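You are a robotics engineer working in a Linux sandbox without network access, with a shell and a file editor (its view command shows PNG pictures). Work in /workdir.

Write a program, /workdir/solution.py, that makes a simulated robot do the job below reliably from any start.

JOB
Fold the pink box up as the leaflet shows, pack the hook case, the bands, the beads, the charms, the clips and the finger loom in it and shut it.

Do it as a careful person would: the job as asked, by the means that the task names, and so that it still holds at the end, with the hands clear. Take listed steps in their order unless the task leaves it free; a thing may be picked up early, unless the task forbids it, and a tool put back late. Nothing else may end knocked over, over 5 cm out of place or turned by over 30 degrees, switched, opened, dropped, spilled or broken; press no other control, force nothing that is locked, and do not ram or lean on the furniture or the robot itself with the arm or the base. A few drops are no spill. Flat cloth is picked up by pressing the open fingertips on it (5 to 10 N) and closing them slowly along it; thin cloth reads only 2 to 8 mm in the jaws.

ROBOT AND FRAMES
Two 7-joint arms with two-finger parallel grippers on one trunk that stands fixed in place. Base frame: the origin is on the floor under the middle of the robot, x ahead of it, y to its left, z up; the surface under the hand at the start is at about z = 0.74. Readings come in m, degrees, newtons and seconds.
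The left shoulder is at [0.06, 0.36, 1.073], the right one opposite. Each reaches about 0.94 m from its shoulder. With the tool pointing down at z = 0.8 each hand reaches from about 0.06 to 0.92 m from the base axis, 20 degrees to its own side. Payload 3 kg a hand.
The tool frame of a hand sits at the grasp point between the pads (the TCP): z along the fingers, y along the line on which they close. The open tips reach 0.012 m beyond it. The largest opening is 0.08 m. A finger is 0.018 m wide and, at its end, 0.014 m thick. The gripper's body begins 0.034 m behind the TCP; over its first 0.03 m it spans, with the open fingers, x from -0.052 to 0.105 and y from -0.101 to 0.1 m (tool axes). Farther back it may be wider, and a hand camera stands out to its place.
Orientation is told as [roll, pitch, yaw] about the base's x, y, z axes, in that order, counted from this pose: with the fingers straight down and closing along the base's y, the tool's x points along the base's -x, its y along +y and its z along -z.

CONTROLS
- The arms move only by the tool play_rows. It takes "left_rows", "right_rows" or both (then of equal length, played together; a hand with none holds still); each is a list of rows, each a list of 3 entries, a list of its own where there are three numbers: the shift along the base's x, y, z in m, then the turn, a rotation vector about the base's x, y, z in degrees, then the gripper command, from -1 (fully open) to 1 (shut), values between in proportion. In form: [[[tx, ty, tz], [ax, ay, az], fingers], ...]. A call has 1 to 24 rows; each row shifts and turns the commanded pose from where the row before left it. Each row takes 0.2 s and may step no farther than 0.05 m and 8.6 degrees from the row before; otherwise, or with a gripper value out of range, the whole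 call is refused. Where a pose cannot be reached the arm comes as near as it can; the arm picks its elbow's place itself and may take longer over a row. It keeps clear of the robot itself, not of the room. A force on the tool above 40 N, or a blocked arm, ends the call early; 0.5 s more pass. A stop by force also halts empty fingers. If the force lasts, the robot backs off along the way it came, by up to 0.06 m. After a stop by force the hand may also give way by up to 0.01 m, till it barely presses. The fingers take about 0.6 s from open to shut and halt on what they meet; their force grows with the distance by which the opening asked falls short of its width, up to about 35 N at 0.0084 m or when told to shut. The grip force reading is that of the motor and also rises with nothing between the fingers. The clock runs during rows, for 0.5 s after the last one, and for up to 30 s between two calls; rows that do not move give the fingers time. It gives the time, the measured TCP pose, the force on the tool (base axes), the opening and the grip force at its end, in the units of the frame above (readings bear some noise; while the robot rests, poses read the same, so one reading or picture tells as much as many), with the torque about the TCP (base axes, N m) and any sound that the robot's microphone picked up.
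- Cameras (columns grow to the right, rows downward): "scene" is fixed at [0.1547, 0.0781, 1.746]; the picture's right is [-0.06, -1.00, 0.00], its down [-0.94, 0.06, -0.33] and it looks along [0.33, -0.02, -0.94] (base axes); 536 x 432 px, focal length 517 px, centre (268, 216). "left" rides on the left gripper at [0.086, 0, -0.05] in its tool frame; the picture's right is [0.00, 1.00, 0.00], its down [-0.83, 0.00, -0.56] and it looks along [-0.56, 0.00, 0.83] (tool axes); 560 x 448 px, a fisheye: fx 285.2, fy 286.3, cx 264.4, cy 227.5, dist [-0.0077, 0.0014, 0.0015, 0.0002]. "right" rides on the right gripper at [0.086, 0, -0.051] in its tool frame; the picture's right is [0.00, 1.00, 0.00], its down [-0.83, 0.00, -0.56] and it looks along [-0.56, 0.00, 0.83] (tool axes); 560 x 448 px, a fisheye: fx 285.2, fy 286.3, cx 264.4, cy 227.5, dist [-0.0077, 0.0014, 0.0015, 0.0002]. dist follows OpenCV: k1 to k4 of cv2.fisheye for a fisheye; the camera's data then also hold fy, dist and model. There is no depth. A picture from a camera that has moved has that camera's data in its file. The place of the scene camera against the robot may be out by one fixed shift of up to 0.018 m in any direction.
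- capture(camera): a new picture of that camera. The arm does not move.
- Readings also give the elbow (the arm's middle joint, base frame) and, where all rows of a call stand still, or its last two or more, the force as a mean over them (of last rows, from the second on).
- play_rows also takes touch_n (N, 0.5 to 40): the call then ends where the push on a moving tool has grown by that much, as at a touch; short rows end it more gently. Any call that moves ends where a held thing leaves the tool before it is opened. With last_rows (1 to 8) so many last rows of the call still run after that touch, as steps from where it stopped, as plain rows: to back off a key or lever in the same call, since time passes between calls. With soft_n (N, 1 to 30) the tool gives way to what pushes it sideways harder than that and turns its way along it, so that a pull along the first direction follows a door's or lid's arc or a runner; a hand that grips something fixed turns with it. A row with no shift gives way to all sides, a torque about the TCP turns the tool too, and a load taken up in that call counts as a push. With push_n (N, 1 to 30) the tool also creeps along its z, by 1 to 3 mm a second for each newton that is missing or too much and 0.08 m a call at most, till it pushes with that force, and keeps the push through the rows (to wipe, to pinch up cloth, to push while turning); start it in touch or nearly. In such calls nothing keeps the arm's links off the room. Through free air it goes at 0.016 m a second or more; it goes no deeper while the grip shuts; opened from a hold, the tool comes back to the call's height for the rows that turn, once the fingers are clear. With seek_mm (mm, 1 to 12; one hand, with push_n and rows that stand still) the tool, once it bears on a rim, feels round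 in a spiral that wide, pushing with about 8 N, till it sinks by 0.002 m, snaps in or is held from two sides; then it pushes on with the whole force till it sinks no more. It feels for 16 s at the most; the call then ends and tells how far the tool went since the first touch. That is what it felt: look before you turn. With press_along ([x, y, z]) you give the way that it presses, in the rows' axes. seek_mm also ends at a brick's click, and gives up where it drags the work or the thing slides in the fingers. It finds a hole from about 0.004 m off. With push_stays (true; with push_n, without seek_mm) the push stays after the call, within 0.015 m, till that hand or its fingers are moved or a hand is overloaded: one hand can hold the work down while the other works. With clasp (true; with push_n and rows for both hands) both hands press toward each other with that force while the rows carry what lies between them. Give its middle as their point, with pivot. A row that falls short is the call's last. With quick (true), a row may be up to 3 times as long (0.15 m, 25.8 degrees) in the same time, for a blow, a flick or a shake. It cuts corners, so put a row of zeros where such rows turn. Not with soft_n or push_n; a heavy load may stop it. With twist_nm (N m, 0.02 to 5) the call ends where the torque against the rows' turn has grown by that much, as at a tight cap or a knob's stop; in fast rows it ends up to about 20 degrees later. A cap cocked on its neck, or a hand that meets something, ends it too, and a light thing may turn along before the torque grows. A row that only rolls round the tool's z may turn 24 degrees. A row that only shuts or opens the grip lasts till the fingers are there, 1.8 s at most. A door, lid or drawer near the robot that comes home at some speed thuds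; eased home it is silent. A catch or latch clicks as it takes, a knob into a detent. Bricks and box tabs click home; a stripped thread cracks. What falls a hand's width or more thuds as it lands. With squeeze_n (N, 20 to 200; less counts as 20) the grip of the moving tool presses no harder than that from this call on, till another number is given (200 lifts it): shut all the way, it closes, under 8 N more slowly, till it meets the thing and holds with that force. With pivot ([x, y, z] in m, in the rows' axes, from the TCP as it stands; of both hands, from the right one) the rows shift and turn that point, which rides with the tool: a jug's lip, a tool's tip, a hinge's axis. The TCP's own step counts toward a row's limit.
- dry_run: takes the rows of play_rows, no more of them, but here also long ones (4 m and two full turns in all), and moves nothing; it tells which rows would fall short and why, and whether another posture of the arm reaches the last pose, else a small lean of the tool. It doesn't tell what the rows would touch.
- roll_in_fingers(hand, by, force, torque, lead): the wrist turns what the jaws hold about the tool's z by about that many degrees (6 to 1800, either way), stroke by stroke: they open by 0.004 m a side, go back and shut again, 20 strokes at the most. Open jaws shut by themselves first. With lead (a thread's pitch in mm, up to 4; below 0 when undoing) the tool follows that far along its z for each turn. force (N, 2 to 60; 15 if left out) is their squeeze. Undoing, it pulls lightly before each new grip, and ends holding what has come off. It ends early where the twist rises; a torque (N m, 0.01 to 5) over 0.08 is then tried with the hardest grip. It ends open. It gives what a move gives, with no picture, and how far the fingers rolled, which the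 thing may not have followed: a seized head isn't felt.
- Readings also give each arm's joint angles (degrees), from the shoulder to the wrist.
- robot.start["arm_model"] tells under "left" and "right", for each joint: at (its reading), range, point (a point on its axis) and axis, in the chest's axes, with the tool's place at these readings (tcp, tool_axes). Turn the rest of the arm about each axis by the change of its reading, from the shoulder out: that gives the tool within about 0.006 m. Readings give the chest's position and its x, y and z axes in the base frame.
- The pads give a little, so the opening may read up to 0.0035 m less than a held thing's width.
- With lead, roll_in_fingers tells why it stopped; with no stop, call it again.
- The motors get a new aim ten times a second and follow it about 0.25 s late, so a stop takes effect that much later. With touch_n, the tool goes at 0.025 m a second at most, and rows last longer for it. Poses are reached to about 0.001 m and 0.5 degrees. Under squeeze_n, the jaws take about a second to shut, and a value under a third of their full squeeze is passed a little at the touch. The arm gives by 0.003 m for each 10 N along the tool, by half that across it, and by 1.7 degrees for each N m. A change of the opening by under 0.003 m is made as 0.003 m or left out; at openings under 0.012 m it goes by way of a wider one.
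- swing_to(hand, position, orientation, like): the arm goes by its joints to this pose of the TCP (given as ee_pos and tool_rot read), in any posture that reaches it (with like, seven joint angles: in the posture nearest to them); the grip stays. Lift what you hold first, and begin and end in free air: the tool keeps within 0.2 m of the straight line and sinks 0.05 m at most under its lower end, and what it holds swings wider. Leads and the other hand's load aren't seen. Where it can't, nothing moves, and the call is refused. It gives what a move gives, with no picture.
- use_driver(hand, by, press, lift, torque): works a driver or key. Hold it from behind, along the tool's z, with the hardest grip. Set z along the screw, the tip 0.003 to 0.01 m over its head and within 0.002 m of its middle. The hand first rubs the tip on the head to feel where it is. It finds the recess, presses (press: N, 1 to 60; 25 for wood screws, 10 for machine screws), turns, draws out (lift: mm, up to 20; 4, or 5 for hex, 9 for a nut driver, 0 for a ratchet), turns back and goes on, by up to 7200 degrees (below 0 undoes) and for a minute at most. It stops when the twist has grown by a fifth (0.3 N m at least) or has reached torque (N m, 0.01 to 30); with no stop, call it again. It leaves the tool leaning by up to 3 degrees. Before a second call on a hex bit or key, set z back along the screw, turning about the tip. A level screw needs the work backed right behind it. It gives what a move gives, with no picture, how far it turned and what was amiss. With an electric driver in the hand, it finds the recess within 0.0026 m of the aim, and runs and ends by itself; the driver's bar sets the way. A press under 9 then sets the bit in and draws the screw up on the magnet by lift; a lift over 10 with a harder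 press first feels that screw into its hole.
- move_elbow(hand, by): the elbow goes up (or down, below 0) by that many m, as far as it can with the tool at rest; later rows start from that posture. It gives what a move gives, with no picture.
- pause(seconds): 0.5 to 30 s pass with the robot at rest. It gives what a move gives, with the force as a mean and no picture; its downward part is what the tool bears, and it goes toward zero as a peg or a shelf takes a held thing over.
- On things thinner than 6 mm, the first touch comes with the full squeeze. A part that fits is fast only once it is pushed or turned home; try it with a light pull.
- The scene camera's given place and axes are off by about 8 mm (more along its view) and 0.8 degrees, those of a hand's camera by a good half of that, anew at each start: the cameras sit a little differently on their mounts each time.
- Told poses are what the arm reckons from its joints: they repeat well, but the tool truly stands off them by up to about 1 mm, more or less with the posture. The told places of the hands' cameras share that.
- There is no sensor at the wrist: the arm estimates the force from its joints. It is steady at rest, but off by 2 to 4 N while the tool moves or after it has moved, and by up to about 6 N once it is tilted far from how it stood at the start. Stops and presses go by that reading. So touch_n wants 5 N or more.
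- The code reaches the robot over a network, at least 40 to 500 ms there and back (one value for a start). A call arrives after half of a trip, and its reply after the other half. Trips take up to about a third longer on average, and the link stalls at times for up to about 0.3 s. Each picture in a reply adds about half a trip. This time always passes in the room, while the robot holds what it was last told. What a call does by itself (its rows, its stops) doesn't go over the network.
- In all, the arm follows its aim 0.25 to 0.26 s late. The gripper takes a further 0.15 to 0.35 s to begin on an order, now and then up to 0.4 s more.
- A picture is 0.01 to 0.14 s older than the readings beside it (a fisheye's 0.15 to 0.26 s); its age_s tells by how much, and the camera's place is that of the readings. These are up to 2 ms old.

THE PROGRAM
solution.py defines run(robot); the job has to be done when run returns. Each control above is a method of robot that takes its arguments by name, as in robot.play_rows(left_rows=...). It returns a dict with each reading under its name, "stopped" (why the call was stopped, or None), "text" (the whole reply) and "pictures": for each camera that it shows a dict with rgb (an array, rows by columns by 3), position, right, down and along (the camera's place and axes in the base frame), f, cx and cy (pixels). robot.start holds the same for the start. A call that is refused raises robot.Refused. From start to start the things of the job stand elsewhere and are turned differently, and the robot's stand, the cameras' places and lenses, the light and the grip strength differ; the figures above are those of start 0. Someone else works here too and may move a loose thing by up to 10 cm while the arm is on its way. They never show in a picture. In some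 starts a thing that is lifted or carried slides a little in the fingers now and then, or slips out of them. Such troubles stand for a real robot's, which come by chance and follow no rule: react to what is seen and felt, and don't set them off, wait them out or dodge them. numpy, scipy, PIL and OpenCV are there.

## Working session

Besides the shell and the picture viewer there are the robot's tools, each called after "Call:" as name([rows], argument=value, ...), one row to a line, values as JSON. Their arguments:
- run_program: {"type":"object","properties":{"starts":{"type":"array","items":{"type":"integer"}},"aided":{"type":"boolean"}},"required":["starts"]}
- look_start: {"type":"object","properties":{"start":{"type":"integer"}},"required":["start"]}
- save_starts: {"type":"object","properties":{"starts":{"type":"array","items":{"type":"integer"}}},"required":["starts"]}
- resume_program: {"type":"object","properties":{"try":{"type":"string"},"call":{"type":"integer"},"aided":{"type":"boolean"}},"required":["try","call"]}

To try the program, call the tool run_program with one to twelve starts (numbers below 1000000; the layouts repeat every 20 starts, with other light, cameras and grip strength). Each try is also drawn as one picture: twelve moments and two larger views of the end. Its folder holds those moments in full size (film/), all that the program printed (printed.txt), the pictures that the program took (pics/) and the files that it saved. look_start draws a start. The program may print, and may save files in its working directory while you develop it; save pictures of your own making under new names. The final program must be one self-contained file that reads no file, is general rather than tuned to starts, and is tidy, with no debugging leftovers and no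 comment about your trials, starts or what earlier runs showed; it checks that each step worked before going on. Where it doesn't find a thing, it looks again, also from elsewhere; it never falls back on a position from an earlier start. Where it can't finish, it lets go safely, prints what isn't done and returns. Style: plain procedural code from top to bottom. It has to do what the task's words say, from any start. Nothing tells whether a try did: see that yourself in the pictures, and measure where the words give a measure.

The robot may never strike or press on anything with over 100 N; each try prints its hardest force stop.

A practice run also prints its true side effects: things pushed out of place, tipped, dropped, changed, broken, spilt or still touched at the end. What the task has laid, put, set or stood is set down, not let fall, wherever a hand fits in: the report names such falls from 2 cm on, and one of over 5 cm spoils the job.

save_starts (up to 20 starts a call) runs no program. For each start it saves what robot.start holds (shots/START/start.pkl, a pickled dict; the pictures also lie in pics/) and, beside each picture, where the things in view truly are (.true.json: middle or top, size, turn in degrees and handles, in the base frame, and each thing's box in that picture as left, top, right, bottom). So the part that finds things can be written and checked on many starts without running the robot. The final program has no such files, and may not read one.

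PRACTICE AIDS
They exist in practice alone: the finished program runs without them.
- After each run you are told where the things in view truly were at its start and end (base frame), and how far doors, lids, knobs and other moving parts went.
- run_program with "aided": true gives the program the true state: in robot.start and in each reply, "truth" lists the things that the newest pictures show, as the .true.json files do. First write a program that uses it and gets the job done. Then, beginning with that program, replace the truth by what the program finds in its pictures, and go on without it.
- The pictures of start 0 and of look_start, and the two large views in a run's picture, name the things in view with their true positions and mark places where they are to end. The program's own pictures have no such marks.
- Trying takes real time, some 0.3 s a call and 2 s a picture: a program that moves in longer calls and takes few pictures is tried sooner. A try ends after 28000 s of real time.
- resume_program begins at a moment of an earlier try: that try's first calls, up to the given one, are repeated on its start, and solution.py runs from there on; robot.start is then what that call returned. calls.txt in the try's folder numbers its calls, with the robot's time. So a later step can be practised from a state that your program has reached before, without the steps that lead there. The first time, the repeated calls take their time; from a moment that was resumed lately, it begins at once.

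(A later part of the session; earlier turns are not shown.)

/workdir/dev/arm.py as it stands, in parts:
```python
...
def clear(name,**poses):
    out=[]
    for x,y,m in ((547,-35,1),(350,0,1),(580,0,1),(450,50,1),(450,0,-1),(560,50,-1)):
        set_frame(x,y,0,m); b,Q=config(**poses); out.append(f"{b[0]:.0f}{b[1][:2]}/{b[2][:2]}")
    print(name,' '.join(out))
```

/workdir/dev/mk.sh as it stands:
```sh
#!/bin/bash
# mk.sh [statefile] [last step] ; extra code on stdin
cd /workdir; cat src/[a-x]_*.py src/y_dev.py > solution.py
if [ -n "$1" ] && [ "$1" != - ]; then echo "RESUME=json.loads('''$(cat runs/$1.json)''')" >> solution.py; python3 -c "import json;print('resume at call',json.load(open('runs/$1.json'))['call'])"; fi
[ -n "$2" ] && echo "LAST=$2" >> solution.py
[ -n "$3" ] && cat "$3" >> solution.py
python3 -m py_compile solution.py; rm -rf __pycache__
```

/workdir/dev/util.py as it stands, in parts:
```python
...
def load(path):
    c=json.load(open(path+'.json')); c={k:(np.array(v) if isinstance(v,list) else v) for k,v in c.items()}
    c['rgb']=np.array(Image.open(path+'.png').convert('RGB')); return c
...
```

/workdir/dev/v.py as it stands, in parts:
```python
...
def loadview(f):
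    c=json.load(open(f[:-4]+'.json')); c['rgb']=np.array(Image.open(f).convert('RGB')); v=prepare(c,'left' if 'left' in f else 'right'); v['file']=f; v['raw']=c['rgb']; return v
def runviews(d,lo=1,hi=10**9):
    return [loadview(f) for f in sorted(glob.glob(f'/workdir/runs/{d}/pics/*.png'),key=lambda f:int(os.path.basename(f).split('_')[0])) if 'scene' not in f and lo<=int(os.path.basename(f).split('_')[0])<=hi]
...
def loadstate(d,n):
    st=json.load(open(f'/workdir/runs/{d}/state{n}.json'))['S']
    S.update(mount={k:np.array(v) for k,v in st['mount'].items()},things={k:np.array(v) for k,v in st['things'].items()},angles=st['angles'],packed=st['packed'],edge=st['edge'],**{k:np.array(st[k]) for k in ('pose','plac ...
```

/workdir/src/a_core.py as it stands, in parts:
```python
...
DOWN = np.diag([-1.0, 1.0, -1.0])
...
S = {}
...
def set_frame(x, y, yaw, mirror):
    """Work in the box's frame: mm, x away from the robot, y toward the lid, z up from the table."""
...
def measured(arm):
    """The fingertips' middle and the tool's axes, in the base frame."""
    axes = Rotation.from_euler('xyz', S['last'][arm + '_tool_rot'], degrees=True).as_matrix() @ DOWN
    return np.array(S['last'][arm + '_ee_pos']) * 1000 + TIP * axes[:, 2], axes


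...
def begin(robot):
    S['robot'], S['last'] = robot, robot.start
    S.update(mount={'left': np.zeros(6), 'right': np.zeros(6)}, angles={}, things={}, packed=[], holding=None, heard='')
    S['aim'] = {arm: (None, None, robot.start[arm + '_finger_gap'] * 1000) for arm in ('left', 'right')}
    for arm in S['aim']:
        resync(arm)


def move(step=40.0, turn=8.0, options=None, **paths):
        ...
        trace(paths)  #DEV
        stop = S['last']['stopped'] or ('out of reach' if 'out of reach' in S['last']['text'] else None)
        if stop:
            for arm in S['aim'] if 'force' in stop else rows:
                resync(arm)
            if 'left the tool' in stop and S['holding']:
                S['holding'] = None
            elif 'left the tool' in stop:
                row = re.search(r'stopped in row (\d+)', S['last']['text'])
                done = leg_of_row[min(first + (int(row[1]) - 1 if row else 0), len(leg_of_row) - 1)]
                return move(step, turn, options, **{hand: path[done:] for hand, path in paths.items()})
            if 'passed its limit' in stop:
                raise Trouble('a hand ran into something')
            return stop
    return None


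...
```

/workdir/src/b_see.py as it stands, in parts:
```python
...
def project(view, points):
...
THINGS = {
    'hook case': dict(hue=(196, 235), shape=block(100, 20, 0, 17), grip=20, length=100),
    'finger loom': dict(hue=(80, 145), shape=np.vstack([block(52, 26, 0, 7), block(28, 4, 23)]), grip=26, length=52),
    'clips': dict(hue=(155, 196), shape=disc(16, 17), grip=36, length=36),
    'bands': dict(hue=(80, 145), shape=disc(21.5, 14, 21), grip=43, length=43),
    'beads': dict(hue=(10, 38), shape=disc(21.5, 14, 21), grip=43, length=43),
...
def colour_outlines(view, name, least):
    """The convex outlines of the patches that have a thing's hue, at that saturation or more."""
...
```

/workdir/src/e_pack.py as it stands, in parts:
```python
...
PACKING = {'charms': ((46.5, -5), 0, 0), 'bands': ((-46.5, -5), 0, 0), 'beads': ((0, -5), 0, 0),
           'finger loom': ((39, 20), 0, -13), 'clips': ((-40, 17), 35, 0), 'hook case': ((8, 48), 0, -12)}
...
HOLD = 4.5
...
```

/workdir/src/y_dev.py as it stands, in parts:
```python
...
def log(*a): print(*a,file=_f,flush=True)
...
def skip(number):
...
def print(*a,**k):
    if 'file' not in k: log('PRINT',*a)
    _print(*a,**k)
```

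View /workdir/view/m.png

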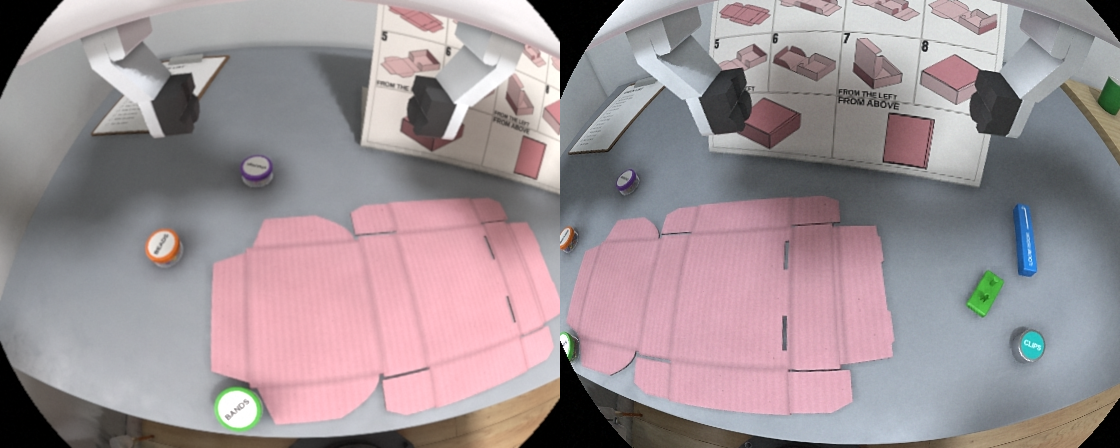

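```bash
cd /workdir; cat > /tmp/a.py <<'E'
exec(open('/workdir/dev/v.py').read())
import re
ims=[]
for run in ('076_start224','076_start213','076_start212'):
    L=open(f'/workdir/runs/{run}/log.txt').read().split('\n')
    caps=[i for i,l in enumerate(L) if re.match(r'\[\d+\] cap',l)]
    V=runviews(run)
    k=[j for j,i in enumerate(caps) if L[i+1].startswith('INHAND clips')][:2]
    for j in k:
        v=V[j]; hsv=cv2.cvtColor(v['rgb'],cv2.COLOR_RGB2HSV); im=v['raw'].copy()
        for o in colour_outlines(v,'clips',.3): cv2.polylines(im,[o],True,(255,0,0),1)
        ims.append(im[100:300,165:365]); print(run,v['file'][-14:],[np.round(hsv[y,264],2) for y in (150,165,180,200)])
Image.fromarray(np.hstack(ims)).save('/workdir/view/m.png')
E
python3 /tmp/a.py
```

```text
076_start224 /058_right.png [array([2.1551e+02, 2.0000e-02, 1.2583e+02], dtype=float32), array([2.9730e+01, 1.0000e-02, 1.1569e+02], dtype=float32), array([5.7990e+01, 1.0000e-02, 1.1593e+02], dtype=float32), array([2.5030e+01, 3.0000e-02, 1.1243e+02], dtype=float32)]
076_start224 /060_right.png [array([2.2012e+02, 3.0000e-02, 1.5235e+02], dtype=float32), array([2.1901e+02, 3.0000e-02, 1.4931e+02], dtype=float32), array([1.9742e+02, 2.0000e-02, 1.4223e+02], dtype=float32), array([4.0990e+01, 3.0000e-02, 1.2715e+02], dtype=float32)]
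076_start213 /026_right.png [array([2.2486e+02, 6.0000e-02, 1.3683e+02], dtype=float32), array([2.2547e+02, 5.0000e-02, 1.1197e+02], dtype=float32), array([2.1432e+02, 6.0000e-02, 8.5500e+01], dtype=float32), array([2.2293e+02, 5.0000e-02, 8.0050e+01], dtype=float32)]
076_start213 /028_right.png [array([2.2489e+02, 6.0000e-02, 1.6316e+02], dtype=float32), array([2.2922e+02, 6.0000e-02, 1.4977e+02], dtype=float32), array([2.1964e+02, 6.0000e-02, 1.2552e+02], dtype=float32), array([2.2148e+02, 6.0000e-02, 9.2850e+01], dtype=float32)]
076_start212 /371_right.png [array([2.2742e+02, 7.0000e-02, 1.2812e+02], dtype=float32), array([2.2868e+02, 9.0000e-02, 1.2705e+02], dtype=float32), array([2.3124e+02, 9.0000e-02, 1.2364e+02], dtype=float32), array([2.2747e+02, 1.0000e-01, 1.2384e+02], dtype=float32)]
076_start212 /373_right.png [array([3.1583e+02, 1.0000e-02, 1.5334e+02], dtype=float32), array([3.5143e+02, 3.0000e-01, 6.6200e+01], dtype=float32), array([3.4657e+02, 3.2000e-01, 8.5820e+01], dtype=float32), array([3.4879e+02, 2.9000e-01, 9.5360e+01], dtype=float32)]
```

View /workdir/view/m.png

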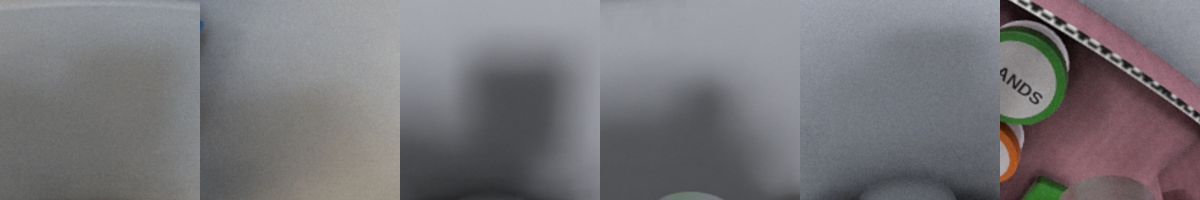

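```bash
cd /workdir; sed -i 's/im\[100:300,165:365\]/im[260:448,165:365]/; s/for y in (150,165,180,200)/for y in (325,345)/; s/np.round(hsv\[y,264\],2)/hsv[y,264].round(2).tolist()/' /tmp/a.py; python3 /tmp/a.py
```

```text
076_start224 /058_right.png [[42.40999984741211, 0.019999999552965164, 92.51000213623047], [18.899999618530273, 0.009999999776482582, 179.94000244140625]]
076_start224 /060_right.png [[191.5, 0.11999999731779099, 124.25], [53.88999938964844, 0.009999999776482582, 184.88999938964844]]
076_start213 /026_right.png [[228.72999572753906, 0.05000000074505806, 87.54000091552734], [174.9499969482422, 0.36000001430511475, 76.1500015258789]]
076_start213 /028_right.png [[200.22000122070312, 0.07999999821186066, 121.22000122070312], [176.85000610351562, 0.3700000047683716, 76.29000091552734]]
076_start212 /371_right.png [[179.7899932861328, 0.3100000023841858, 100.69999694824219], [179.3800048828125, 0.5400000214576721, 113.12000274658203]]
076_start212 /373_right.png [[177.61000061035156, 0.3400000035762787, 78.52999877929688], [178.1199951171875, 0.5400000214576721, 79.7300033569336]]
```

View /workdir/view/m.png

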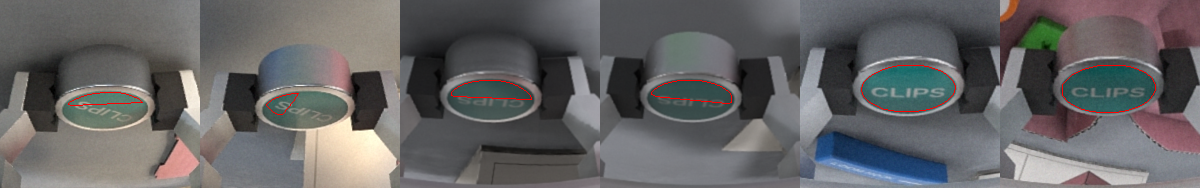

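```bash
cd /workdir; cat > /tmp/a.py <<'E'
exec(open('/workdir/dev/v.py').read())
import re
R={}
for d in sorted(glob.glob('/workdir/runs/07[26]_*')):
    run=os.path.basename(d)
    L=open(f'{d}/log.txt').read().split('\n')
    caps=[i for i,l in enumerate(L) if re.match(r'\[\d+\] cap',l)]
    files=[f for f in sorted(glob.glob(f'{d}/pics/*.png'),key=lambda f:int(os.path.basename(f).split('_')[0])) if 'scene' not in f and '/000_' not in f]
    J={}
    for l in open(f'{d}/joints.txt'): r=json.loads(l); J[r['n']]=r
    if not os.path.exists(f'{d}/state2.json'): S['mount']={'left':np.zeros(6),'right':np.zeros(6)}
    else: loadstate(run,2)
    for j,i in enumerate(caps):
        m=re.match(r'INHAND (.*) (-?\d+) (-?\d+)$',L[i+1])
        if not m or j>=len(files): continue
        name=m[1]; n=int(re.match(r'\[(\d+)',L[i])[1]); v=loadview(files[j]); S['last']=J[max(k for k in J if k<n)]
        tip,axes=measured(v['arm']); up=axes@DOWN
        if up[2,2]<.999: continue
        off=PACKING[name][2] if os.path.exists(f'{d}/state6.json') and n>json.load(open(f'{d}/state6.json'))['call'] else 0
        out=[]
        for least in (.3,.22,.16):
            worth=np.full(v['pink'].shape,-.5,np.float32)
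            for o in colour_outlines(v,name,least): cv2.fillConvexPoly(worth,o,1)
            sh=np.arange(-30,31,2); sc=[]
            for s in sh:
                body=tip+(THINGS[name]['shape']+[s-off,0,-HOLD])@up.T
                c=np.zeros(worth.shape,np.uint8); cv2.fillConvexPoly(c,cv2.convexHull(np.int32(project(v,body))),1); sc.append((worth*c).sum())
            out+=[sh[np.argmax(sc)],max(sc)]
        R.setdefault(name,[]).append(out)
for n,a in R.items():
    a=np.array(a); print(n,len(a),[(int(a[:,k].min()),int(a[:,k].max()),int(a[:,k+1].min())) for k in (0,2,4)])
E
python3 /tmp/a.py
```

```text
hook case 35 [(0, 4, 7729), (0, 4, 8701), (-20, 4, 8785)]
finger loom 32 [(0, 6, 4987), (0, 6, 5128), (-2, 6, 5184)]
charms 26 [(-10, 0, 5772), (-10, 0, 6255), (-10, 2, 6261)]
bands 22 [(-4, 0, 5770), (-6, 0, 6574), (-8, 0, 7222)]
beads 24 [(-12, 0, 6732), (-16, 0, 6828), (-30, 0, 7186)]
clips 44 [(0, 18, -804), (0, 16, 55), (0, 16, 55)]
```

```bash
cd /workdir; python3 - <<'E'
s=open('/tmp/a.py').read()
s=s.replace("        R.setdefault(name,[]).append(out)","""        R.setdefault(name,[]).append(out)
        if abs(out[0])>6 and name!='clips' or name=='clips' and (abs(out[2])>4 or out[3]<1500):
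            print(run,n,name,m[2],np.int32(out)); im=v['raw'].copy()
            for o in colour_outlines(v,name,.22 if name=='clips' else .3): cv2.polylines(im,[o],True,(255,0,0),1)
            IM.append(im[260:448,165:365])""").replace("R={}","R={};IM=[]")
s+="\nIM=IM[:14]+[IM[0]*0]*(14-len(IM)); Image.fromarray(np.vstack([np.hstack(IM[:7]),np.hstack(IM[7:14])])).save('/workdir/view/m.png')"
open('/tmp/b.py','w').write(s)
E
python3 /tmp/b.py
```

```text
072_start209 337 clips 6 [   6 1195    6 2443    6 2593]
076_start213 21 clips 4 [   4  216    4 1465    4 2373]
076_start216 335 beads -6 [  -8 7227  -10 7964  -10 7976]
076_start224 21 beads 0 [  -12  9258   -16 12130   -30 17349]
076_start224 23 beads 0 [  -12  9243   -14 11089   -16 12256]
076_start224 33 charms 0 [ -10 5772  -10 6255  -10 6261]
076_start224 35 charms 0 [ -10 6316  -10 7132  -10 7325]
076_start224 46 clips 4 [  12 -300   12  266   12  269]
076_start224 48 clips 30 [  16 -631   14  404   14  600]
076_start224 59 clips 4 [  12 -201   12  269   12  269]
076_start224 61 clips 30 [  16 -648   14  353   14  534]
076_start224 72 clips 4 [ 12  49  12 445  12 445]
076_start224 74 clips 30 [  16 -516   14  401   14  596]
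076_start224 85 clips 4 [ 12  84  12 420  12 420]
076_start224 87 clips 30 [  16 -665   14  385   14  654]
076_start224 98 clips 6 [  14 -230   14  114   14  114]
076_start224 100 clips 30 [  16 -660   14  248   14  393]
076_start224 111 clips 4 [  12 -146   12   55   12   55]
076_start224 113 clips 30 [  16 -603   14  301   14  469]
076_start224 124 clips 4 [ 12  36  12 309  12 309]
076_start224 126 clips 30 [  14 -534   14  441   14  604]
076_start224 137 clips 4 [  12 -223   12  111   12  111]
076_start224 139 clips 30 [  18 -804   16  154   16  353]
hook case 35 [(0, 4, 7729), (0, 4, 8701), (-20, 4, 8785)]
finger loom 32 [(0, 6, 4987), (0, 6, 5128), (-2, 6, 5184)]
charms 26 [(-10, 0, 5772), (-10, 0, 6255), (-10, 2, 6261)]
bands 22 [(-4, 0, 5770), (-6, 0, 6574), (-8, 0, 7222)]
beads 24 [(-12, 0, 6732), (-16, 0, 6828), (-30, 0, 7186)]
clips 44 [(0, 18, -804), (0, 16, 55), (0, 16, 55)]
```

View /workdir/view/m.png

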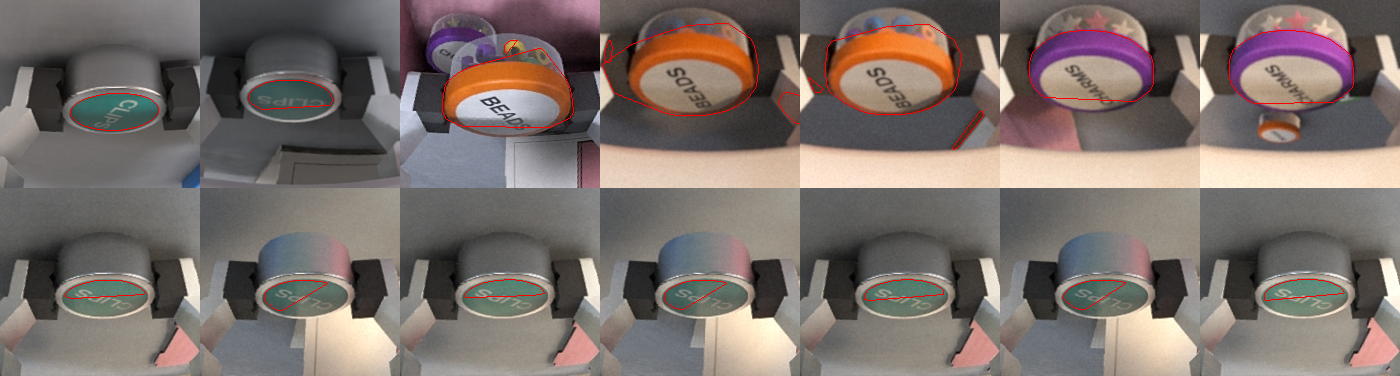

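```bash
cd /workdir; cat > /tmp/c.py <<'E'
exec(open('/workdir/dev/v.py').read())
for f in ('058','060'):
    v=loadview(f'/workdir/runs/076_start224/pics/{f}_right.png'); h=cv2.cvtColor(v['rgb'],cv2.COLOR_RGB2HSV)[358:382,245:295].reshape(-1,3); print(np.percentile(h,[5,25,50,75,95],axis=0).round(2).T)
v=loadview(f'/workdir/runs/076_start224/pics/053_right.png')
for l in (.2,.3):
  for o in colour_outlines(v,'clips',l):
    m=np.zeros(v['pink'].shape,np.uint8); cv2.fillConvexPoly(m,o,1); h=cv2.cvtColor(v['rgb'],cv2.COLOR_RGB2HSV)[m>0]; print(np.percentile(h,[5,50,95],axis=0).round(2).T)
E
python3 /tmp/c.py
```

```text
[[7.4840e+01 1.1402e+02 1.3467e+02 1.5371e+02 1.5774e+02]
 [1.0000e-01 1.3000e-01 1.6000e-01 2.7000e-01 3.0000e-01]
 [1.1818e+02 1.2336e+02 1.2689e+02 1.3013e+02 1.4914e+02]]
[[5.8350e+01 9.8320e+01 1.4642e+02 1.5318e+02 1.6580e+02]
 [8.0000e-02 1.1000e-01 1.6000e-01 1.9000e-01 3.0000e-01]
 [9.4700e+01 1.0465e+02 1.1338e+02 1.1745e+02 1.2891e+02]]
[[163.32 171.76 174.92]
 [  0.24   0.7    0.77]
 [122.47 146.77 181.12]]
[[163.03 171.7  173.73]
 [  0.28   0.71   0.77]
 [130.33 147.17 182.43]]
```

```bash
cd /workdir; grep -H "passed its limit" runs/0[5-7]*/log.txt | sed -E 's/runs\///; s/\/log.txt//; s/\[ +/[/g; s/ +/ /g; s/: the force on the tool passed.*//; s/stopped in//' | cut -c1-150; cat > dev/x1.py <<'E'
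def run(robot):
    begin(robot); skip(0)
    print(robot.start['text'])
    for i in range(4):
        r=robot.play_rows(right_rows=[[[0,0,.003],[0,0,0],-.75]]); print(r['right_wrist_force'],r['right_ee_pos'],r['right_joint angles'],r['stopped'])
E
dev/mk.sh 076_start213/state2 4 dev/x1.py
```

```text
052_start0:[12] roll_front f[0.8 -68.6 10. ] F[2 -1 1] g9 [' row 2 (left hand)
055_start0:[46] l[0.5 -19.9 80.1] F[1 0 4] g50 [' row 2 (left hand)
056_start0:[31] l[1.7 234.7 35.2] F[1 2 -1] g50 [' row 5 (right hand)
060_start0:[36] f[3.5 -68.1 83.6] F[3 -4 0] g50 l[4.5 43.8 72.6] F[2 3 4] g50 [' row 5 (left hand)
064_start0:[62] travel<hold_down l[-35. 118.1 132.7] F[0 0 0] g70 [' row 5 (left hand)
064_start0:[333] travel<hold_down f[25. 73.8 118.4] F[2 -8 0] g70 ['right hand out of reach, approached as far as the arm can: row 10 (row 10: the arm
064_start0:[338] travel<hold_down f[23.5 70.4 119.8] F[-1 0 0] g70 ['right hand out of reach, approached as far as the arm can: row 9 (row 9: the arm 
064_start0:[343] travel<hold_down f[24.3 72.5 118.9] F[1 0 0] g70 ['right hand out of reach, approached as far as the arm can: row 10 (row 10: the arm
064_start0:[348] travel<hold_down f[24.6 74.6 120. ] F[0 -4 2] g70 ['right hand out of reach, approached as far as the arm can: row 10 (row 10: the ar
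064_start10:[64] slide_blank<attempt l[3.3 195.3 3.4] F[1 0 7] g70 f[4.3 -114.9 3.3] F[1 -1 2] g70 [' row 3 (left hand)
064_start10:[77] slide_blank<attempt l[2.9 194.1 3.5] F[1 1 0] g70 f[6.3 -114.5 3.4] F[-1 0 2] g70 [' row 3 (left hand)
064_start10:[90] slide_blank<attempt l[5. 177.3 3.1] F[0 0 2] g70 f[24.1 -131.2 3.4] F[-1 2 3] g70 [' row 5 (left hand)
064_start10:[103] slide_blank<attempt l[4.6 185.1 3.7] F[1 1 1] g70 f[15.6 -124.7 3.2] F[-1 1 1] g70 [' row 5 (left hand)
064_start10:[116] slide_blank<attempt l[3.9 140.3 3.3] F[2 1 1] g70 f[48.7 -166.7 3.3] F[-1 1 0] g70 [' row 10 (left hand)
064_start17:[63] travel<hold_down l[-31.7 118.8 134.2] F[1 2 1] g70 [' row 5 (left hand)
064_start17:[193] roll_front<attempt f[0.3 -76.7 52.2] F[-1 0 0] g44 [' row 21 (right hand)
064_start17:[208] roll_front<attempt f[1.9 -71.2 52.4] F[1 2 0] g44 [' row 7 (right hand)
064_start17:[223] roll_front<attempt f[3.6 -74.2 55.1] F[0 -2 6] g44 [' row 6 (right hand)
064_start3:[63] slide_blank<attempt l[-130.1 321.5 3.5] F[0 0 1] g69 f[-69.4 18.1 3.8] F[3 0 0] g70 [' row 20 (right hand)
064_start3:[87] travel<hold_down l[-35.6 132.9 143.2] F[0 0 -1] g72 [' row 5 (right hand)
064_start3:[358] travel<hold_down f[25.8 73.6 115.2] F[0 1 -1] g70 ['left hand out of reach, approached as far as the arm can: row 10 (row 10: the arm
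064_start3:[363] travel<hold_down f[23.6 74.1 118.9] F[0 -3 2] g70 ['left hand out of reach, approached as far as the arm can: row 10 (row 10: the arm
064_start3:[368] travel<hold_down f[23.2 74.3 119.8] F[-2 0 3] g70 ['left hand out of reach, approached as far as the arm can: row 10 (row 10: the arm
064_start3:[373] travel<hold_down f[23.5 70.5 117.8] F[0 1 -1] g70 ['left hand out of reach, approached as far as the arm can: row 9 (row 9: the arm w
064_start5:[88] travel<hold_down l[-34.4 117.2 132.8] F[0 1 -1] g70 [' row 5 (right hand)
064_start5:[221] roll_front<attempt f[-1.2 -71.9 53. ] F[-3 0 0] g42 [' row 5 (right hand)
064_start5:[236] roll_front<attempt f[1.6 -73.4 54.7] F[-2 -1 3] g42 [' row 7 (right hand)
064_start5:[251] roll_front<attempt f[1.3 -73.6 52.7] F[-2 -3 3] g42 [' row 7 (right hand)
064_start6:[63] slide_blank<attempt l[1.7 173.5 3.6] F[0 0 2] g70 f[27.9 -135. 3.2] F[-1 0 2] g69 [' row 6 (left hand)
064_start6:[76] slide_blank<attempt l[-2.4 140.8 3.5] F[-1 -2 3] g70 f[47.2 -163.8 3.1] F[-1 2 1] g70 [' row 8 (left hand)
064_start6:[100] travel<hold_down l[-36.5 109.5 132.2] F[-1 -1 0] g70 ['left hand out of reach, approached as far as the arm can: row 5 (row 5: the ar
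066_start19:[88] slide_blank<attempt l[7.6 190. 3.2] F[-5 -1 11] g70 f[-12.3 -118.3 3.5] F[-1 -1 0] g70 [' row 3 (left hand)
066_start19:[103] slide_blank<attempt l[12.7 185.9 3.4] F[-2 -3 1] g70 f[-19.1 -121.6 3.5] F[-1 0 0] g70 [' row 4 (left hand)
068_start106:[63] slide_blank<attempt l[35.9 124. 3.2] F[-1 0 1] g10 f[75.7 -152.2 3.4] F[-1 0 2] g0 [' row 8 (left hand)
068_start106:[194] catch_edge<raise_edge f[0.6 -184.7 1.6] F[0 -1 -1] g20 [' row 4 (right hand)
068_start106:[422] close_lid<shut l[2.4 33.6 66.1] F[0 0 3] g80 [' row 3 (left hand)
068_start118:[426] close_lid<shut l[-1. 33.7 63.1] F[1 0 2] g80 [' row 3 (right hand)
068_start119:[230] lock_front<attempt f[-0.4 -64.5 50.4] F[1 -2 3] g60 [' row 6 (right hand)
072_start201:[51] slide_blank<attempt l[73.9 68. 3.2] F[-3 0 0] g10 f[-15.2 -195.3 3.4] F[-2 0 2] g0 [' row 12 (left hand)
072_start204:[350] raise_edge<crease_wing l[-116.6 196.1 1.7] F[-2 0 -1] g20 [' row 3 (left hand)
076_start211:[52] slide_blank<attempt l[25.6 150.9 3.7] F[2 -4 -2] g0 f[19.7 -127.8 3.7] F[-2 1 5] g0 [' row 4 (left hand)
076_start211:[110] travel<pictures f[38.3 -0.6 7.1] F[0 -1 1] g69 l[-130.4 -0.1 35.6] F[0 -2 1] g20 [' row 2 (right hand)
076_start213:[84] travel<pictures f[38.1 0. 6.4] F[-1 1 0] g70 l[-130.2 -0.6 34.4] F[-2 0 1] g20 [' row 2 (right hand)
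076_start216:[64] slide_blank<attempt l[39.8 166.1 3.2] F[-1 -2 -2] g0 f[29. -111.3 3.8] F[1 -1 1] g0 [' row 4 (left hand)
resume at call 49
```

Call:
resume_program(try="076_start213", call=83)

```text
start 213: the program ran to its end; ended at 156 s after 4 calls; force stops 0; side effects: none; picture: runs/077_start213/film.png
truly, at the start (base frame, m): pink box middle [0.454, 0.003, 0.741], turned -6.0 degrees; hook case middle [0.366, -0.397, 0.748], turned -105.0 degrees; pink box inside top [0.455, 0.004, 0.743], turned -6.0 degrees; bands middle [0.482, 0.34, 0.75], turned 52.0 degrees; beads middle [0.611, 0.271, 0.75], turned 169.0 degrees; charms middle [0.682, 0.299, 0.75], turned 8.0 degrees; clips middle [0.546, -0.229, 0.748], turned -97.0 degrees; finger loom middle [0.451, -0.35, 0.751], turned 93.0 degrees; pink box right lid wing middle [0.569, 0.18, 0.741], turned to 0.0 degrees (shut 90.0, open 0.0); pink box lid middle [0.474, 0.187, 0.741], turned to -0.0 degrees (shut 90.0, open 0.0); pink box lid flap middle [0.484, 0.272, 0.741], turned to 0.0 degrees (shut 90.0, open 0.0); pink box right back ear middle [0.569, 0.086, 0.741], turned to 0.0 degrees (shut 90.0, open 0.0); pink box back wall middle [0.465, 0.098, 0.741], turned to -0.0 degrees (shut 90.0, open 0.0); leaflet middle [0.783, -0.061, 0.873], turned -106.0 degrees; pink box left lid wing middle [0.38, 0.2, 0.741], turned to 0.0 degrees (shut 90.0, open 0.0); pink box right front ear middle [0.548, -0.105, 0.741], turned to -0.0 degrees (shut 90.0, open 0.0)
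truly, at the end (base frame, m): pink box middle [0.437, -0.03, 0.742], turned -2.0 degrees; hook case middle [0.366, -0.397, 0.748], turned -105.0 degrees; pink box inside top [0.437, -0.028, 0.743], turned -2.0 degrees; bands middle [0.482, 0.34, 0.75], turned 52.0 degrees; beads middle [0.611, 0.271, 0.75], turned 169.0 degrees; charms middle [0.682, 0.299, 0.75], turned 8.0 degrees; clips middle [0.541, -0.32, 0.748], turned -98.0 degrees; finger loom middle [0.451, -0.35, 0.751], turned 93.0 degrees; pink box left side middle [0.341, -0.027, 0.76], turned to 51.7 degrees (shut 90.0, open 0.0); pink box right side middle [0.533, -0.033, 0.76], turned to 52.5 degrees (shut 90.0, open 0.0); pink box front wall middle [0.434, -0.125, 0.742], turned to 0.0 degrees (shut 90.0, open 0.0); pink box back wall middle [0.439, 0.065, 0.741], turned to -0.0 degrees (shut 90.0, open 0.0); pink box left back ear middle [0.343, 0.068, 0.76], turned to 0.1 degrees (shut 90.0, open 0.0); pink box left front ear middle [0.338, -0.124, 0.76], turned to 0.0 degrees (shut 90.0, open 0.0); pink box right back ear middle [0.535, 0.062, 0.76], turned to 0.0 degrees (shut 90.0, open 0.0); pink box right front ear middle [0.53, -0.13, 0.76], turned to 0.0 degrees (shut 90.0, open 0.0)
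truly, parts that move: pink box right lid wing turns from 90 (shut) to 0 (open) degrees: 0 at the start, 0 to 0.2 on the way, 0.2 at the end; pink box lid turns from 90 (shut) to 0 (open) degrees: -0 at the start, -0 to -0 on the way, -0 at the end; pink box lid flap turns from 90 (shut) to 0 (open) degrees: 0 at the start, 0 to 0.1 on the way, 0.1 at the end; pink box right back ear turns from 90 (shut) to 0 (open) degrees: 0 at the start, 0 to 0 on the way, 0 at the end; pink box back wall turns from 90 (shut) to 0 (open) degrees: -0 at the start, -0 to 0.1 on the way, -0 at the end; pink box left lid wing turns from 90 (shut) to 0 (open) degrees: 0 at the start, 0 to 0.1 on the way, 0.1 at the end; pink box right front ear turns from 90 (shut) to 0 (open) degrees: -0 at the start, -0 to -0 on the way, 0 at the end; pink box left back ear turns from 90 (shut) to 0 (open) degrees: 0 at the start, 0 to 0.1 on the way, 0.1 at the end
time: 152.0
left_ee_pos: [0.3029, -0.0268, 0.7853]
left_tool_rot: [0.2, -14.7, -1.3]
left_wrist_force: [-2.0, 1.2, 0.1]
left_wrist_torque: [-0.01, -0.1, -0.1]
left_finger_gap: 0.0195
left_gripper_force: 0.1
left_joint angles: [-23.4, 76.7, 75.8, 140.8, -105.9, 77.6, 118.6]
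left_elbow: [0.3779, 0.4109, 1.1259]
right_ee_pos: [0.4785, -0.0311, 0.7573]
right_tool_rot: [0.1, 21.3, -1.3]
right_wrist_force: [6.1, 1.3, 20.2]
right_wrist_torque: [-0.41, -0.13, 0.15]
right_finger_gap: 0.0696
right_gripper_force: 0.1
right_joint angles: [-26.0, 71.0, 64.1, 111.1, -56.6, 65.7, 68.6]
right_elbow: [0.372, -0.429, 1.1421]
left joints allow a turn about the tool's z of: [330.0, 0.0]
chest position: [-0.0002, 0.0001, 1.0729]
chest axes: [[1.0, 0.0, 0.0002], [0.0, 1.0, 0.0], [-0.0002, 0.0, 1.0]]
[4.3, 3.0, 14.1] [0.4767, -0.031, 0.7575] [-26.0, 70.9, 64.1, 111.3, -56.4, 65.7, 68.6] None
[1.0, 2.7, 8.0] [0.4758, -0.0313, 0.7577] [-26.1, 70.9, 64.1, 111.4, -56.2, 65.8, 68.6] None
[-0.1, 1.8, 2.4] [0.4745, -0.032, 0.7578] [-26.2, 70.9, 64.2, 111.6, -56.1, 65.8, 68.5] None
[-1.0, 2.0, 0.3] [0.4741, -0.0319, 0.76] [-26.4, 70.7, 64.4, 111.8, -55.8, 65.8, 68.5] None
```

```bash
cd /workdir; grep -E "^\[(4[3-9]|5[0-2])\]" runs/076_start211/log.txt | sed -E 's/\[ +/[/g; s/ +/ /g' | cut -c1-140; grep -E "^\[(5[5-9]|6[0-4])\]" runs/076_start216/log.txt | sed -E 's/\[ +/[/g; s/ +/ /g' | cut -c1-140; cat > dev/x1.py <<'E'
def run(robot):
    begin(robot); set_frame(469,62,3,1); T.clear()
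    S['aim']={a:(S['aim'][a][0]-[0,0,3.3],S['aim'][a][1],0) for a in S['aim']}
    d=np.array([-33,-97,0])/8
    for k in range(3):
      for sg in (1,-1):
        n=[8,12,16][k]
        rows=[[(sg*d*8/n/1000).tolist(),[0,0,0],1]]*n
        S['last']=r=robot.play_rows(left_rows=rows,right_rows=rows)
        print(n,sg,r['stopped'],r['left_wrist_force'],r['right_wrist_force'],r['left_ee_pos'],r['left_finger_gap'],r['left_joint angles'])
        if r['stopped']: print(r['text'][:300]); return
E
dev/mk.sh - 4 dev/x1.py
```

```text
[43] cap left |[0 0 1] 0 0
[43] SEEN [469.3 61.9 3. ] 0.95 err [0.3 -0.1] -0.0 
[44] travel<hold_down f[28.8 -109.3 30. ] F[-2 -1 0] g0 |[0 0 1] 0 0
[45] travel<hold_down f[28.7 -109.6 9.3] F[0 0 2] g0 |[0 0 1] 0 0
[46] hold_down<slide_blank f[29. -109.6 3.5] F[-1 -2 10] g0 |[0 0 2] 0 0
[47] hold_down<slide_blank f[29. -109.6 3.4] F[-2 -3 12] g0 |[0 0 2] 0 0
[48] travel<hold_down l[29.9 169.9 29.8] F[1 -4 0] g1 |[1 0 2] 0 0
[49] travel<hold_down l[29.4 169.7 9.6] F[0 -3 1] g0 |[1 0 2] 0 0
[50] hold_down<slide_blank l[30.1 169.9 3.2] F[0 1 7] g0 |[1 0 2] 0 0
[51] hold_down<slide_blank l[30.1 169.9 3.2] F[-1 1 10] g0 |[1 0 2] 0 0
[52] slide_blank<attempt l[25.6 150.9 3.7] F[2 -4 -2] g0 f[19.7 -127.8 3.7] F[-2 1 5] g0 ['stopped in row 4 (left hand): the force on the to
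[55] cap left |[-5 1 2] 5 0
[55] SEEN [426.2 -34.1 5.1] 0.91 err [-0.8 -0.1] 0.1 
[56] travel<hold_down f[29.7 -109.4 30. ] F[0 -1 1] g16 |[1 0 2] -0 0
[57] travel<hold_down f[29.8 -109.9 9.8] F[0 -1 -2] g0 |[1 0 2] -0 0
[58] hold_down<slide_blank f[29.6 -109.7 3.5] F[0 -4 8] g0 |[1 0 2] -0 0
[59] hold_down<slide_blank f[29.6 -109.7 3.5] F[0 -4 8] g0 |[1 0 2] -0 0
[60] travel<hold_down l[28.2 169.1 29.4] F[1 -2 -1] g0 |[1 0 2] -0 0
[61] travel<hold_down l[28.8 168.9 8.5] F[1 -1 -1] g0 |[1 0 2] -0 0
[62] hold_down<slide_blank l[28.6 168.4 2.9] F[-1 -1 10] g0 |[1 0 2] -0 0
[63] hold_down<slide_blank l[28.6 168.5 3. ] F[0 0 7] g0 |[1 0 2] -0 0
[64] slide_blank<attempt l[39.8 166.1 3.2] F[-1 -2 -2] g0 f[29. -111.3 3.8] F[1 -1 1] g0 ['stopped in row 4 (left hand): the force on the to
```

Call:
resume_program(try="076_start211", call=51)

```text
start 211: the program ran to its end; ended at 79 s after 1 calls; force stops 1, the hardest at 40 N; side effects: kit box front is still touched; kit box lid is still touched; picture: runs/078_start211/film.png
truly, at the start (base frame, m): pink box middle [0.469, 0.062, 0.741], turned 3.0 degrees; hook case middle [0.543, -0.232, 0.748], turned 6.0 degrees; pink box inside top [0.469, 0.064, 0.743], turned 3.0 degrees; bands middle [0.449, 0.45, 0.75], turned -4.0 degrees; beads middle [0.518, 0.435, 0.75], turned -13.0 degrees; charms middle [0.607, 0.283, 0.75], turned -148.0 degrees; clips middle [0.537, -0.327, 0.748], turned -137.0 degrees; finger loom middle [0.454, -0.431, 0.751], turned 179.0 degrees; pink box right lid wing middle [0.554, 0.255, 0.741], turned to 0.0 degrees (shut 90.0, open 0.0); pink box right back ear middle [0.569, 0.162, 0.741], turned to 0.0 degrees (shut 90.0, open 0.0); pink box lid middle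 [0.46, 0.247, 0.741], turned to -0.0 degrees (shut 90.0, open 0.0); pink box back wall middle [0.464, 0.157, 0.741], turned to -0.0 degrees (shut 90.0, open 0.0); pink box lid flap middle [0.455, 0.332, 0.741], turned to 0.0 degrees (shut 90.0, open 0.0); pink box right side middle [0.574, 0.068, 0.741], turned to -0.0 degrees (shut 90.0, open 0.0); pink box left lid wing middle [0.365, 0.245, 0.741], turned to 0.0 degrees (shut 90.0, open 0.0); pink box right front ear middle [0.579, -0.03, 0.741], turned to -0.0 degrees (shut 90.0, open 0.0)
truly, at the end (base frame, m): pink box middle [0.466, 0.05, 0.742], turned 2.0 degrees; hook case middle [0.641, -0.3, 0.748], turned 0.0 degrees; pink box inside top [0.466, 0.051, 0.743], turned 2.0 degrees; bands middle [0.449, 0.45, 0.75], turned -4.0 degrees; beads middle [0.518, 0.435, 0.75], turned -13.0 degrees; charms middle [0.62, 0.381, 0.75], turned -148.0 degrees; clips middle [0.537, -0.327, 0.748], turned -137.0 degrees; finger loom middle [0.454, -0.431, 0.751], turned 179.0 degrees; pink box lid middle [0.458, 0.235, 0.741], turned to 0.0 degrees (shut 90.0, open 0.0); pink box front wall middle [0.47, -0.046, 0.742], turned to 0.0 degrees (shut 90.0, open 0.0); pink box wall top middle [0.471, -0.072, 0.742], turned to -0.0 degrees (shut 90.0, open 0.0); pink box inner wall middle [0.472, -0.099, 0.742], turned to 0.1 degrees (shut 90.0, open 0.0); pink box right lid wing middle [0.553, 0.242, 0.742], turned to 0.2 degrees (shut 90.0, open 0.0); pink box right front ear middle [0.575, -0.043, 0.742], turned to 0.1 degrees (shut 90.0, open 0.0); pink box back wall middle [0.462, 0.145, 0.742], turned to -0.0 degrees (shut 90.0, open 0.0); pink box lid flap middle [0.454, 0.32, 0.742], turned to 0.1 degrees (shut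 90.0, open 0.0)
truly, parts that move: pink box right lid wing turns from 90 (shut) to 0 (open) degrees: 0 at the start, 0 to 0.2 on the way, 0.2 at the end; pink box right back ear turns from 90 (shut) to 0 (open) degrees: 0 at the start, 0 to 0 on the way, 0 at the end; pink box lid turns from 90 (shut) to 0 (open) degrees: -0 at the start, -0 to -0 on the way, 0 at the end; pink box back wall turns from 90 (shut) to 0 (open) degrees: -0 at the start, -0 to -0 on the way, -0 at the end; pink box lid flap turns from 90 (shut) to 0 (open) degrees: 0 at the start, 0 to 0.1 on the way, 0.1 at the end; pink box right side turns from 90 (shut) to 0 (open) degrees: -0 at the start, -0 to -0 on the way, 0 at the end; pink box left lid wing turns from 90 (shut) to 0 (open) degrees: 0 at the start, 0 to 0 on the way, 0 at the end; pink box right front ear turns from 90 (shut) to 0 (open) degrees: -0 at the start, -0 to 0.1 on the way, 0.1 at the end
8 1 stopped in row 3 (left hand): the force on the tool passed its limit at 40 N (the readings are from after the stop); the commanded pose is now the measured one [0.3, -1.9, -0.5] [-1.8, -0.5, 2.9] [0.4872, 0.2202, 0.7559] 0.0 [-59.7, 65.9, 66.4, 136.3, -88.7, 56.9, 29.4]
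time: 78.9
left_ee_pos: [0.4872, 0.2202, 0.7559]
left_tool_rot: [0.0, 0.2, -41.7]
left_wrist_force: [0.3, -1.9, -0.5]
left_wrist_torque: [0.02, 0.22, -0.08]
left_finger_gap: 0.0
left_gripper_force: 0.1
left_joint angles: [-59.7, 65.9, 66.4, 136.3, -88.7, 56.9, 29.4]
left_elbow: [0.2782, 0.5819, 1.17
```

```bash
cd /workdir; cat > dev/x1.py <<'E'
def run(robot):
    begin(robot); set_frame(469,62,3,1); T.clear()
    d=np.array([-33,-97,0])
    for n,o in ((20,{}),(12,dict(push_n=8)),(8,dict(push_n=8))):
      for sg in (1,-1):
        rows=[[(sg*d/n/1000).tolist(),[0,0,0],1]]*n
        S['last']=r=robot.play_rows(left_rows=rows,right_rows=rows,**o)
        print(n,o,sg,r['time'],r['stopped'],r['left_wrist_force'],r['right_wrist_force'],r['left_ee_pos'],r['right_ee_pos'],r['left_finger_gap'],r['left_joint angles'])
E
dev/mk.sh - 4 dev/x1.py
```

```text
(no output)
```

Call:
resume_program(try="076_start211", call=51)

```text
start 211: the program ran to its end; ended at 94 s after 6 calls; force stops 3, the hardest at 40 N; side effects: kit box inner is still touched; kit box lid is still touched; picture: runs/079_start211/film.png
truly, at the start (base frame, m): pink box middle [0.469, 0.062, 0.741], turned 3.0 degrees; hook case middle [0.543, -0.232, 0.748], turned 6.0 degrees; pink box inside top [0.469, 0.064, 0.743], turned 3.0 degrees; bands middle [0.449, 0.45, 0.75], turned -4.0 degrees; beads middle [0.518, 0.435, 0.75], turned -13.0 degrees; charms middle [0.607, 0.283, 0.75], turned -148.0 degrees; clips middle [0.537, -0.327, 0.748], turned -137.0 degrees; finger loom middle [0.454, -0.431, 0.751], turned 179.0 degrees; pink box right lid wing middle [0.554, 0.255, 0.741], turned to 0.0 degrees (shut 90.0, open 0.0); pink box right back ear middle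 [0.569, 0.162, 0.741], turned to 0.0 degrees (shut 90.0, open 0.0); pink box lid middle [0.46, 0.247, 0.741], turned to -0.0 degrees (shut 90.0, open 0.0); pink box back wall middle [0.464, 0.157, 0.741], turned to -0.0 degrees (shut 90.0, open 0.0); pink box lid flap middle [0.455, 0.332, 0.741], turned to 0.0 degrees (shut 90.0, open 0.0); pink box right side middle [0.574, 0.068, 0.741], turned to -0.0 degrees (shut 90.0, open 0.0); pink box left lid wing middle [0.365, 0.245, 0.741], turned to 0.0 degrees (shut 90.0, open 0.0); pink box right front ear middle [0.579, -0.03, 0.741], turned to -0.0 degrees (shut 90.0, open 0.0)
truly, at the end (base frame, m): pink box middle [0.444, -0.051, 0.741], turned 1.0 degrees; hook case middle [0.641, -0.3, 0.748], turned 0.0 degrees; pink box inside top [0.444, -0.049, 0.743], turned 1.0 degrees; beads middle [0.518, 0.435, 0.75], turned -13.0 degrees; charms middle [0.62, 0.381, 0.75], turned -148.0 degrees; clips middle [0.537, -0.327, 0.748], turned -137.0 degrees; finger loom middle [0.454, -0.431, 0.751], turned 179.0 degrees; pink box inner wall middle [0.447, -0.199, 0.741], turned to 0.2 degrees (shut 90.0, open 0.0); pink box wall top middle [0.447, -0.173, 0.741], turned to -0.1 degrees (shut 90.0, open 0.0); pink box back wall middle [0.442, 0.044, 0.741], turned to 0.0 degrees (shut 90.0, open 0.0); pink box front wall middle [0.446, -0.146, 0.741], turned to -0.0 degrees (shut 90.0, open 0.0); pink box lid middle [0.44, 0.134, 0.741], turned to 0.0 degrees (shut 90.0, open 0.0); pink box left lid wing middle [0.346, 0.135, 0.742], turned to 0.4 degrees (shut 90.0, open 0.0); pink box right front ear middle [0.551, -0.146, 0.742], turned to 0.0 degrees (shut 90.0, open 0.0); pink box right lid wing middle [0.535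, 0.139, 0.742], turned to 0.4 degrees (shut 90.0, open 0.0); pink box left back ear middle [0.337, 0.042, 0.742], turned to 0.1 degrees (shut 90.0, open 0.0)
truly, parts that move: pink box right lid wing turns from 90 (shut) to 0 (open) degrees: 0 at the start, 0 to 0.4 on the way, 0.4 at the end; pink box right back ear turns from 90 (shut) to 0 (open) degrees: 0 at the start, 0 to 0 on the way, 0 at the end; pink box lid turns from 90 (shut) to 0 (open) degrees: -0 at the start, -0 to 0.1 on the way, 0 at the end; pink box back wall turns from 90 (shut) to 0 (open) degrees: -0 at the start, -0.1 to -0 on the way, 0 at the end; pink box lid flap turns from 90 (shut) to 0 (open) degrees: 0 at the start, 0 to 0 on the way, 0 at the end; pink box right side turns from 90 (shut) to 0 (open) degrees: -0 at the start, -0 to -0 on the way, -0 at the end; pink box left lid wing turns from 90 (shut) to 0 (open) degrees: 0 at the start, 0 to 0.4 on the way, 0.4 at the end; pink box right front ear turns from 90 (shut) to 0 (open) degrees: -0 at the start, -0 to -0 on the way, 0 at the end
20 {} 1 82.5 None [2.5, 4.2, 14.2] [0.6, 4.4, 10.3] [0.4604, 0.1391, 0.7551] [0.4724, -0.1401, 0.7554] 0.0 [-48.4, 67.7, 66.9, 135.0, -89.2, 58.6, 40.2]
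20 {} -1 87.1 None [0.3, -7.0, 12.0] [-3.0, -7.8, 12.0] [0.4903, 0.2309, 0.7552] [0.504, -0.0468, 0.7553] 0.0 [-61.0, 65.7, 66.1, 136.4, -88.7, 56.2, 27.9]
12 {'push_n': 8} 1 90.1 None [3.1, 4.4, 10.3] [-0.8, 1.2, 5.9] [0.4572, 0.1367, 0.7551] [0.47, -0.1426, 0.7556] 0.0 [-47.7, 66.5, 66.4, 135.3, -88.7, 57.2, 40.6]
12 {'push_n': 8} -1 91.1 stopped in row 2 (right hand): the force on the tool passed its limit at 40 N (the readings are from after the stop); the commanded pose is now the measured one [1.3, -4.3, 0.8] [-2.3, 1.2, 0.7] [0.4575, 0.1379, 0.7552] [0.4711, -0.1407, 0.7555] 0.0 [-47.7, 66.1, 66.2, 135.3, -88.3, 56.8, 40.3]
8 {'push_n': 8} 1 93.2 stopped in row 8 (left hand): the force on the tool passed its limit at 40 N (the readings are from after the stop); the commanded pose is now the measured one [0.4, -3.4, 5.5] [-1.5, -1.9, 2.4] [0.4345, 0.0694, 0.7551] [0.4482, -0.2091, 0.7555] 0.0 [-37.1, 67.3, 66.2, 132.1, -87.4, 57.6, 47.6]
8 {'push_n': 8} -1 94.3 stopped in row 3 (right hand): the force on the tool passed its limit at 40 N (the readings are from after the stop); the commanded pose is now the measured one [0.5, -5.0, 2.7] [-2.3, 0.7, 0.8] [0.4388, 0.0841, 0.7552] [0.4534, -0.1946, 0.7559] 0.0 [-39.0, 66.1, 65.8, 133.0, -87.1, 56.5, 46.2]
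```

```bash
cd /workdir; for r in runs/0{72,76}_*; do grep -E "crease_wing<attempt|SEEN.*wi=" $r/log.txt | grep -E "wi=1[4-9]|SEEN" | sed -E 's/\[ +/[/g; s/ +/ /g; s/crease_wing<attempt//; s/SEEN \[([0-9.]+).* ([a-z]+wi=.*)/x=\1 \2/; s/\|.*//' | tr '\n' ' '; echo $r; done
```

```text
[227]  l[49.8 199.4 12.5] F[1 1 7] g20 fawi=160  [232] x=532.6 fawi=92/92 [248]  l[-50.5 197.9 7.2] F[-9 2 12] g20 newi=172  [257] x=536.9 newi=100/99 runs/072_start201
[248]  l[49.5 198.9 12.4] F[1 2 5] g20 fawi=161  [253] x=483.5 fawi=92/92 [270]  l[-48.7 196.9 7.9] F[-6 2 5] g20 newi=172  [279] x=486.7 newi=99/98 runs/072_start203
[298]  l[48.3 198.5 12.9] F[0 0 6] g20 fawi=161  [303] x=563.4 fawi=92/92 [324] x=565.1 newi=2/1 [354] x=571. newi=2/2 [370]  l[-53.7 198.6 6.4] F[-18 6 29] g20 newi=163  [375] x=577.5 newi=100/99 runs/072_start204
[239]  l[49.5 199.3 12.1] F[0 1 8] g20 fawi=161  [244] x=534.1 fawi=93/93 [260]  l[-47.6 197.8 7.8] F[-3 -1 11] g20 newi=172  [265] x=538.1 newi=100/99 runs/072_start205
runs/072_start207
[226]  l[48.3 198.7 12.7] F[2 0 7] g20 fawi=161  [231] x=438.8 fawi=92/92 [246]  l[-51.1 197.9 11.7] F[-7 2 5] g20 newi=159  [251] x=441.1 newi=92/91 runs/072_start209
[240]  l[48.2 197.9 12.4] F[2 1 6] g20 fawi=162  [245] x=438. fawi=93/92 [261]  l[-49.4 197. 13.4] F[-7 0 6] g20 newi=156  [266] x=441.6 newi=90/89 runs/076_start210
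runs/076_start211
[212]  l[51.4 198.8 12.1] F[2 2 6] g20 fawi=163  [217] x=534.2 fawi=93/93 [234]  l[-47.5 198.5 8.9] F[-3 2 8] g20 newi=172  [239] x=538.3 newi=98/98 runs/076_start212
runs/076_start213
[239]  l[49.1 197.3 12.4] F[2 2 5] g20 fawi=159  [244] x=437. fawi=90/90 [259]  l[-48.5 195.7 12.2] F[-9 -1 2] g20 newi=159  [264] x=440.9 newi=91/90 runs/076_start216
[216]  l[48.6 197.8 12.8] F[0 1 7] g20 fawi=160  [221] x=482.1 fawi=91/91 [237]  l[-51.6 199.3 8.9] F[-3 0 8] g20 newi=164  [244] x=486.4 newi=95/95 runs/076_start217
runs/076_start224
```

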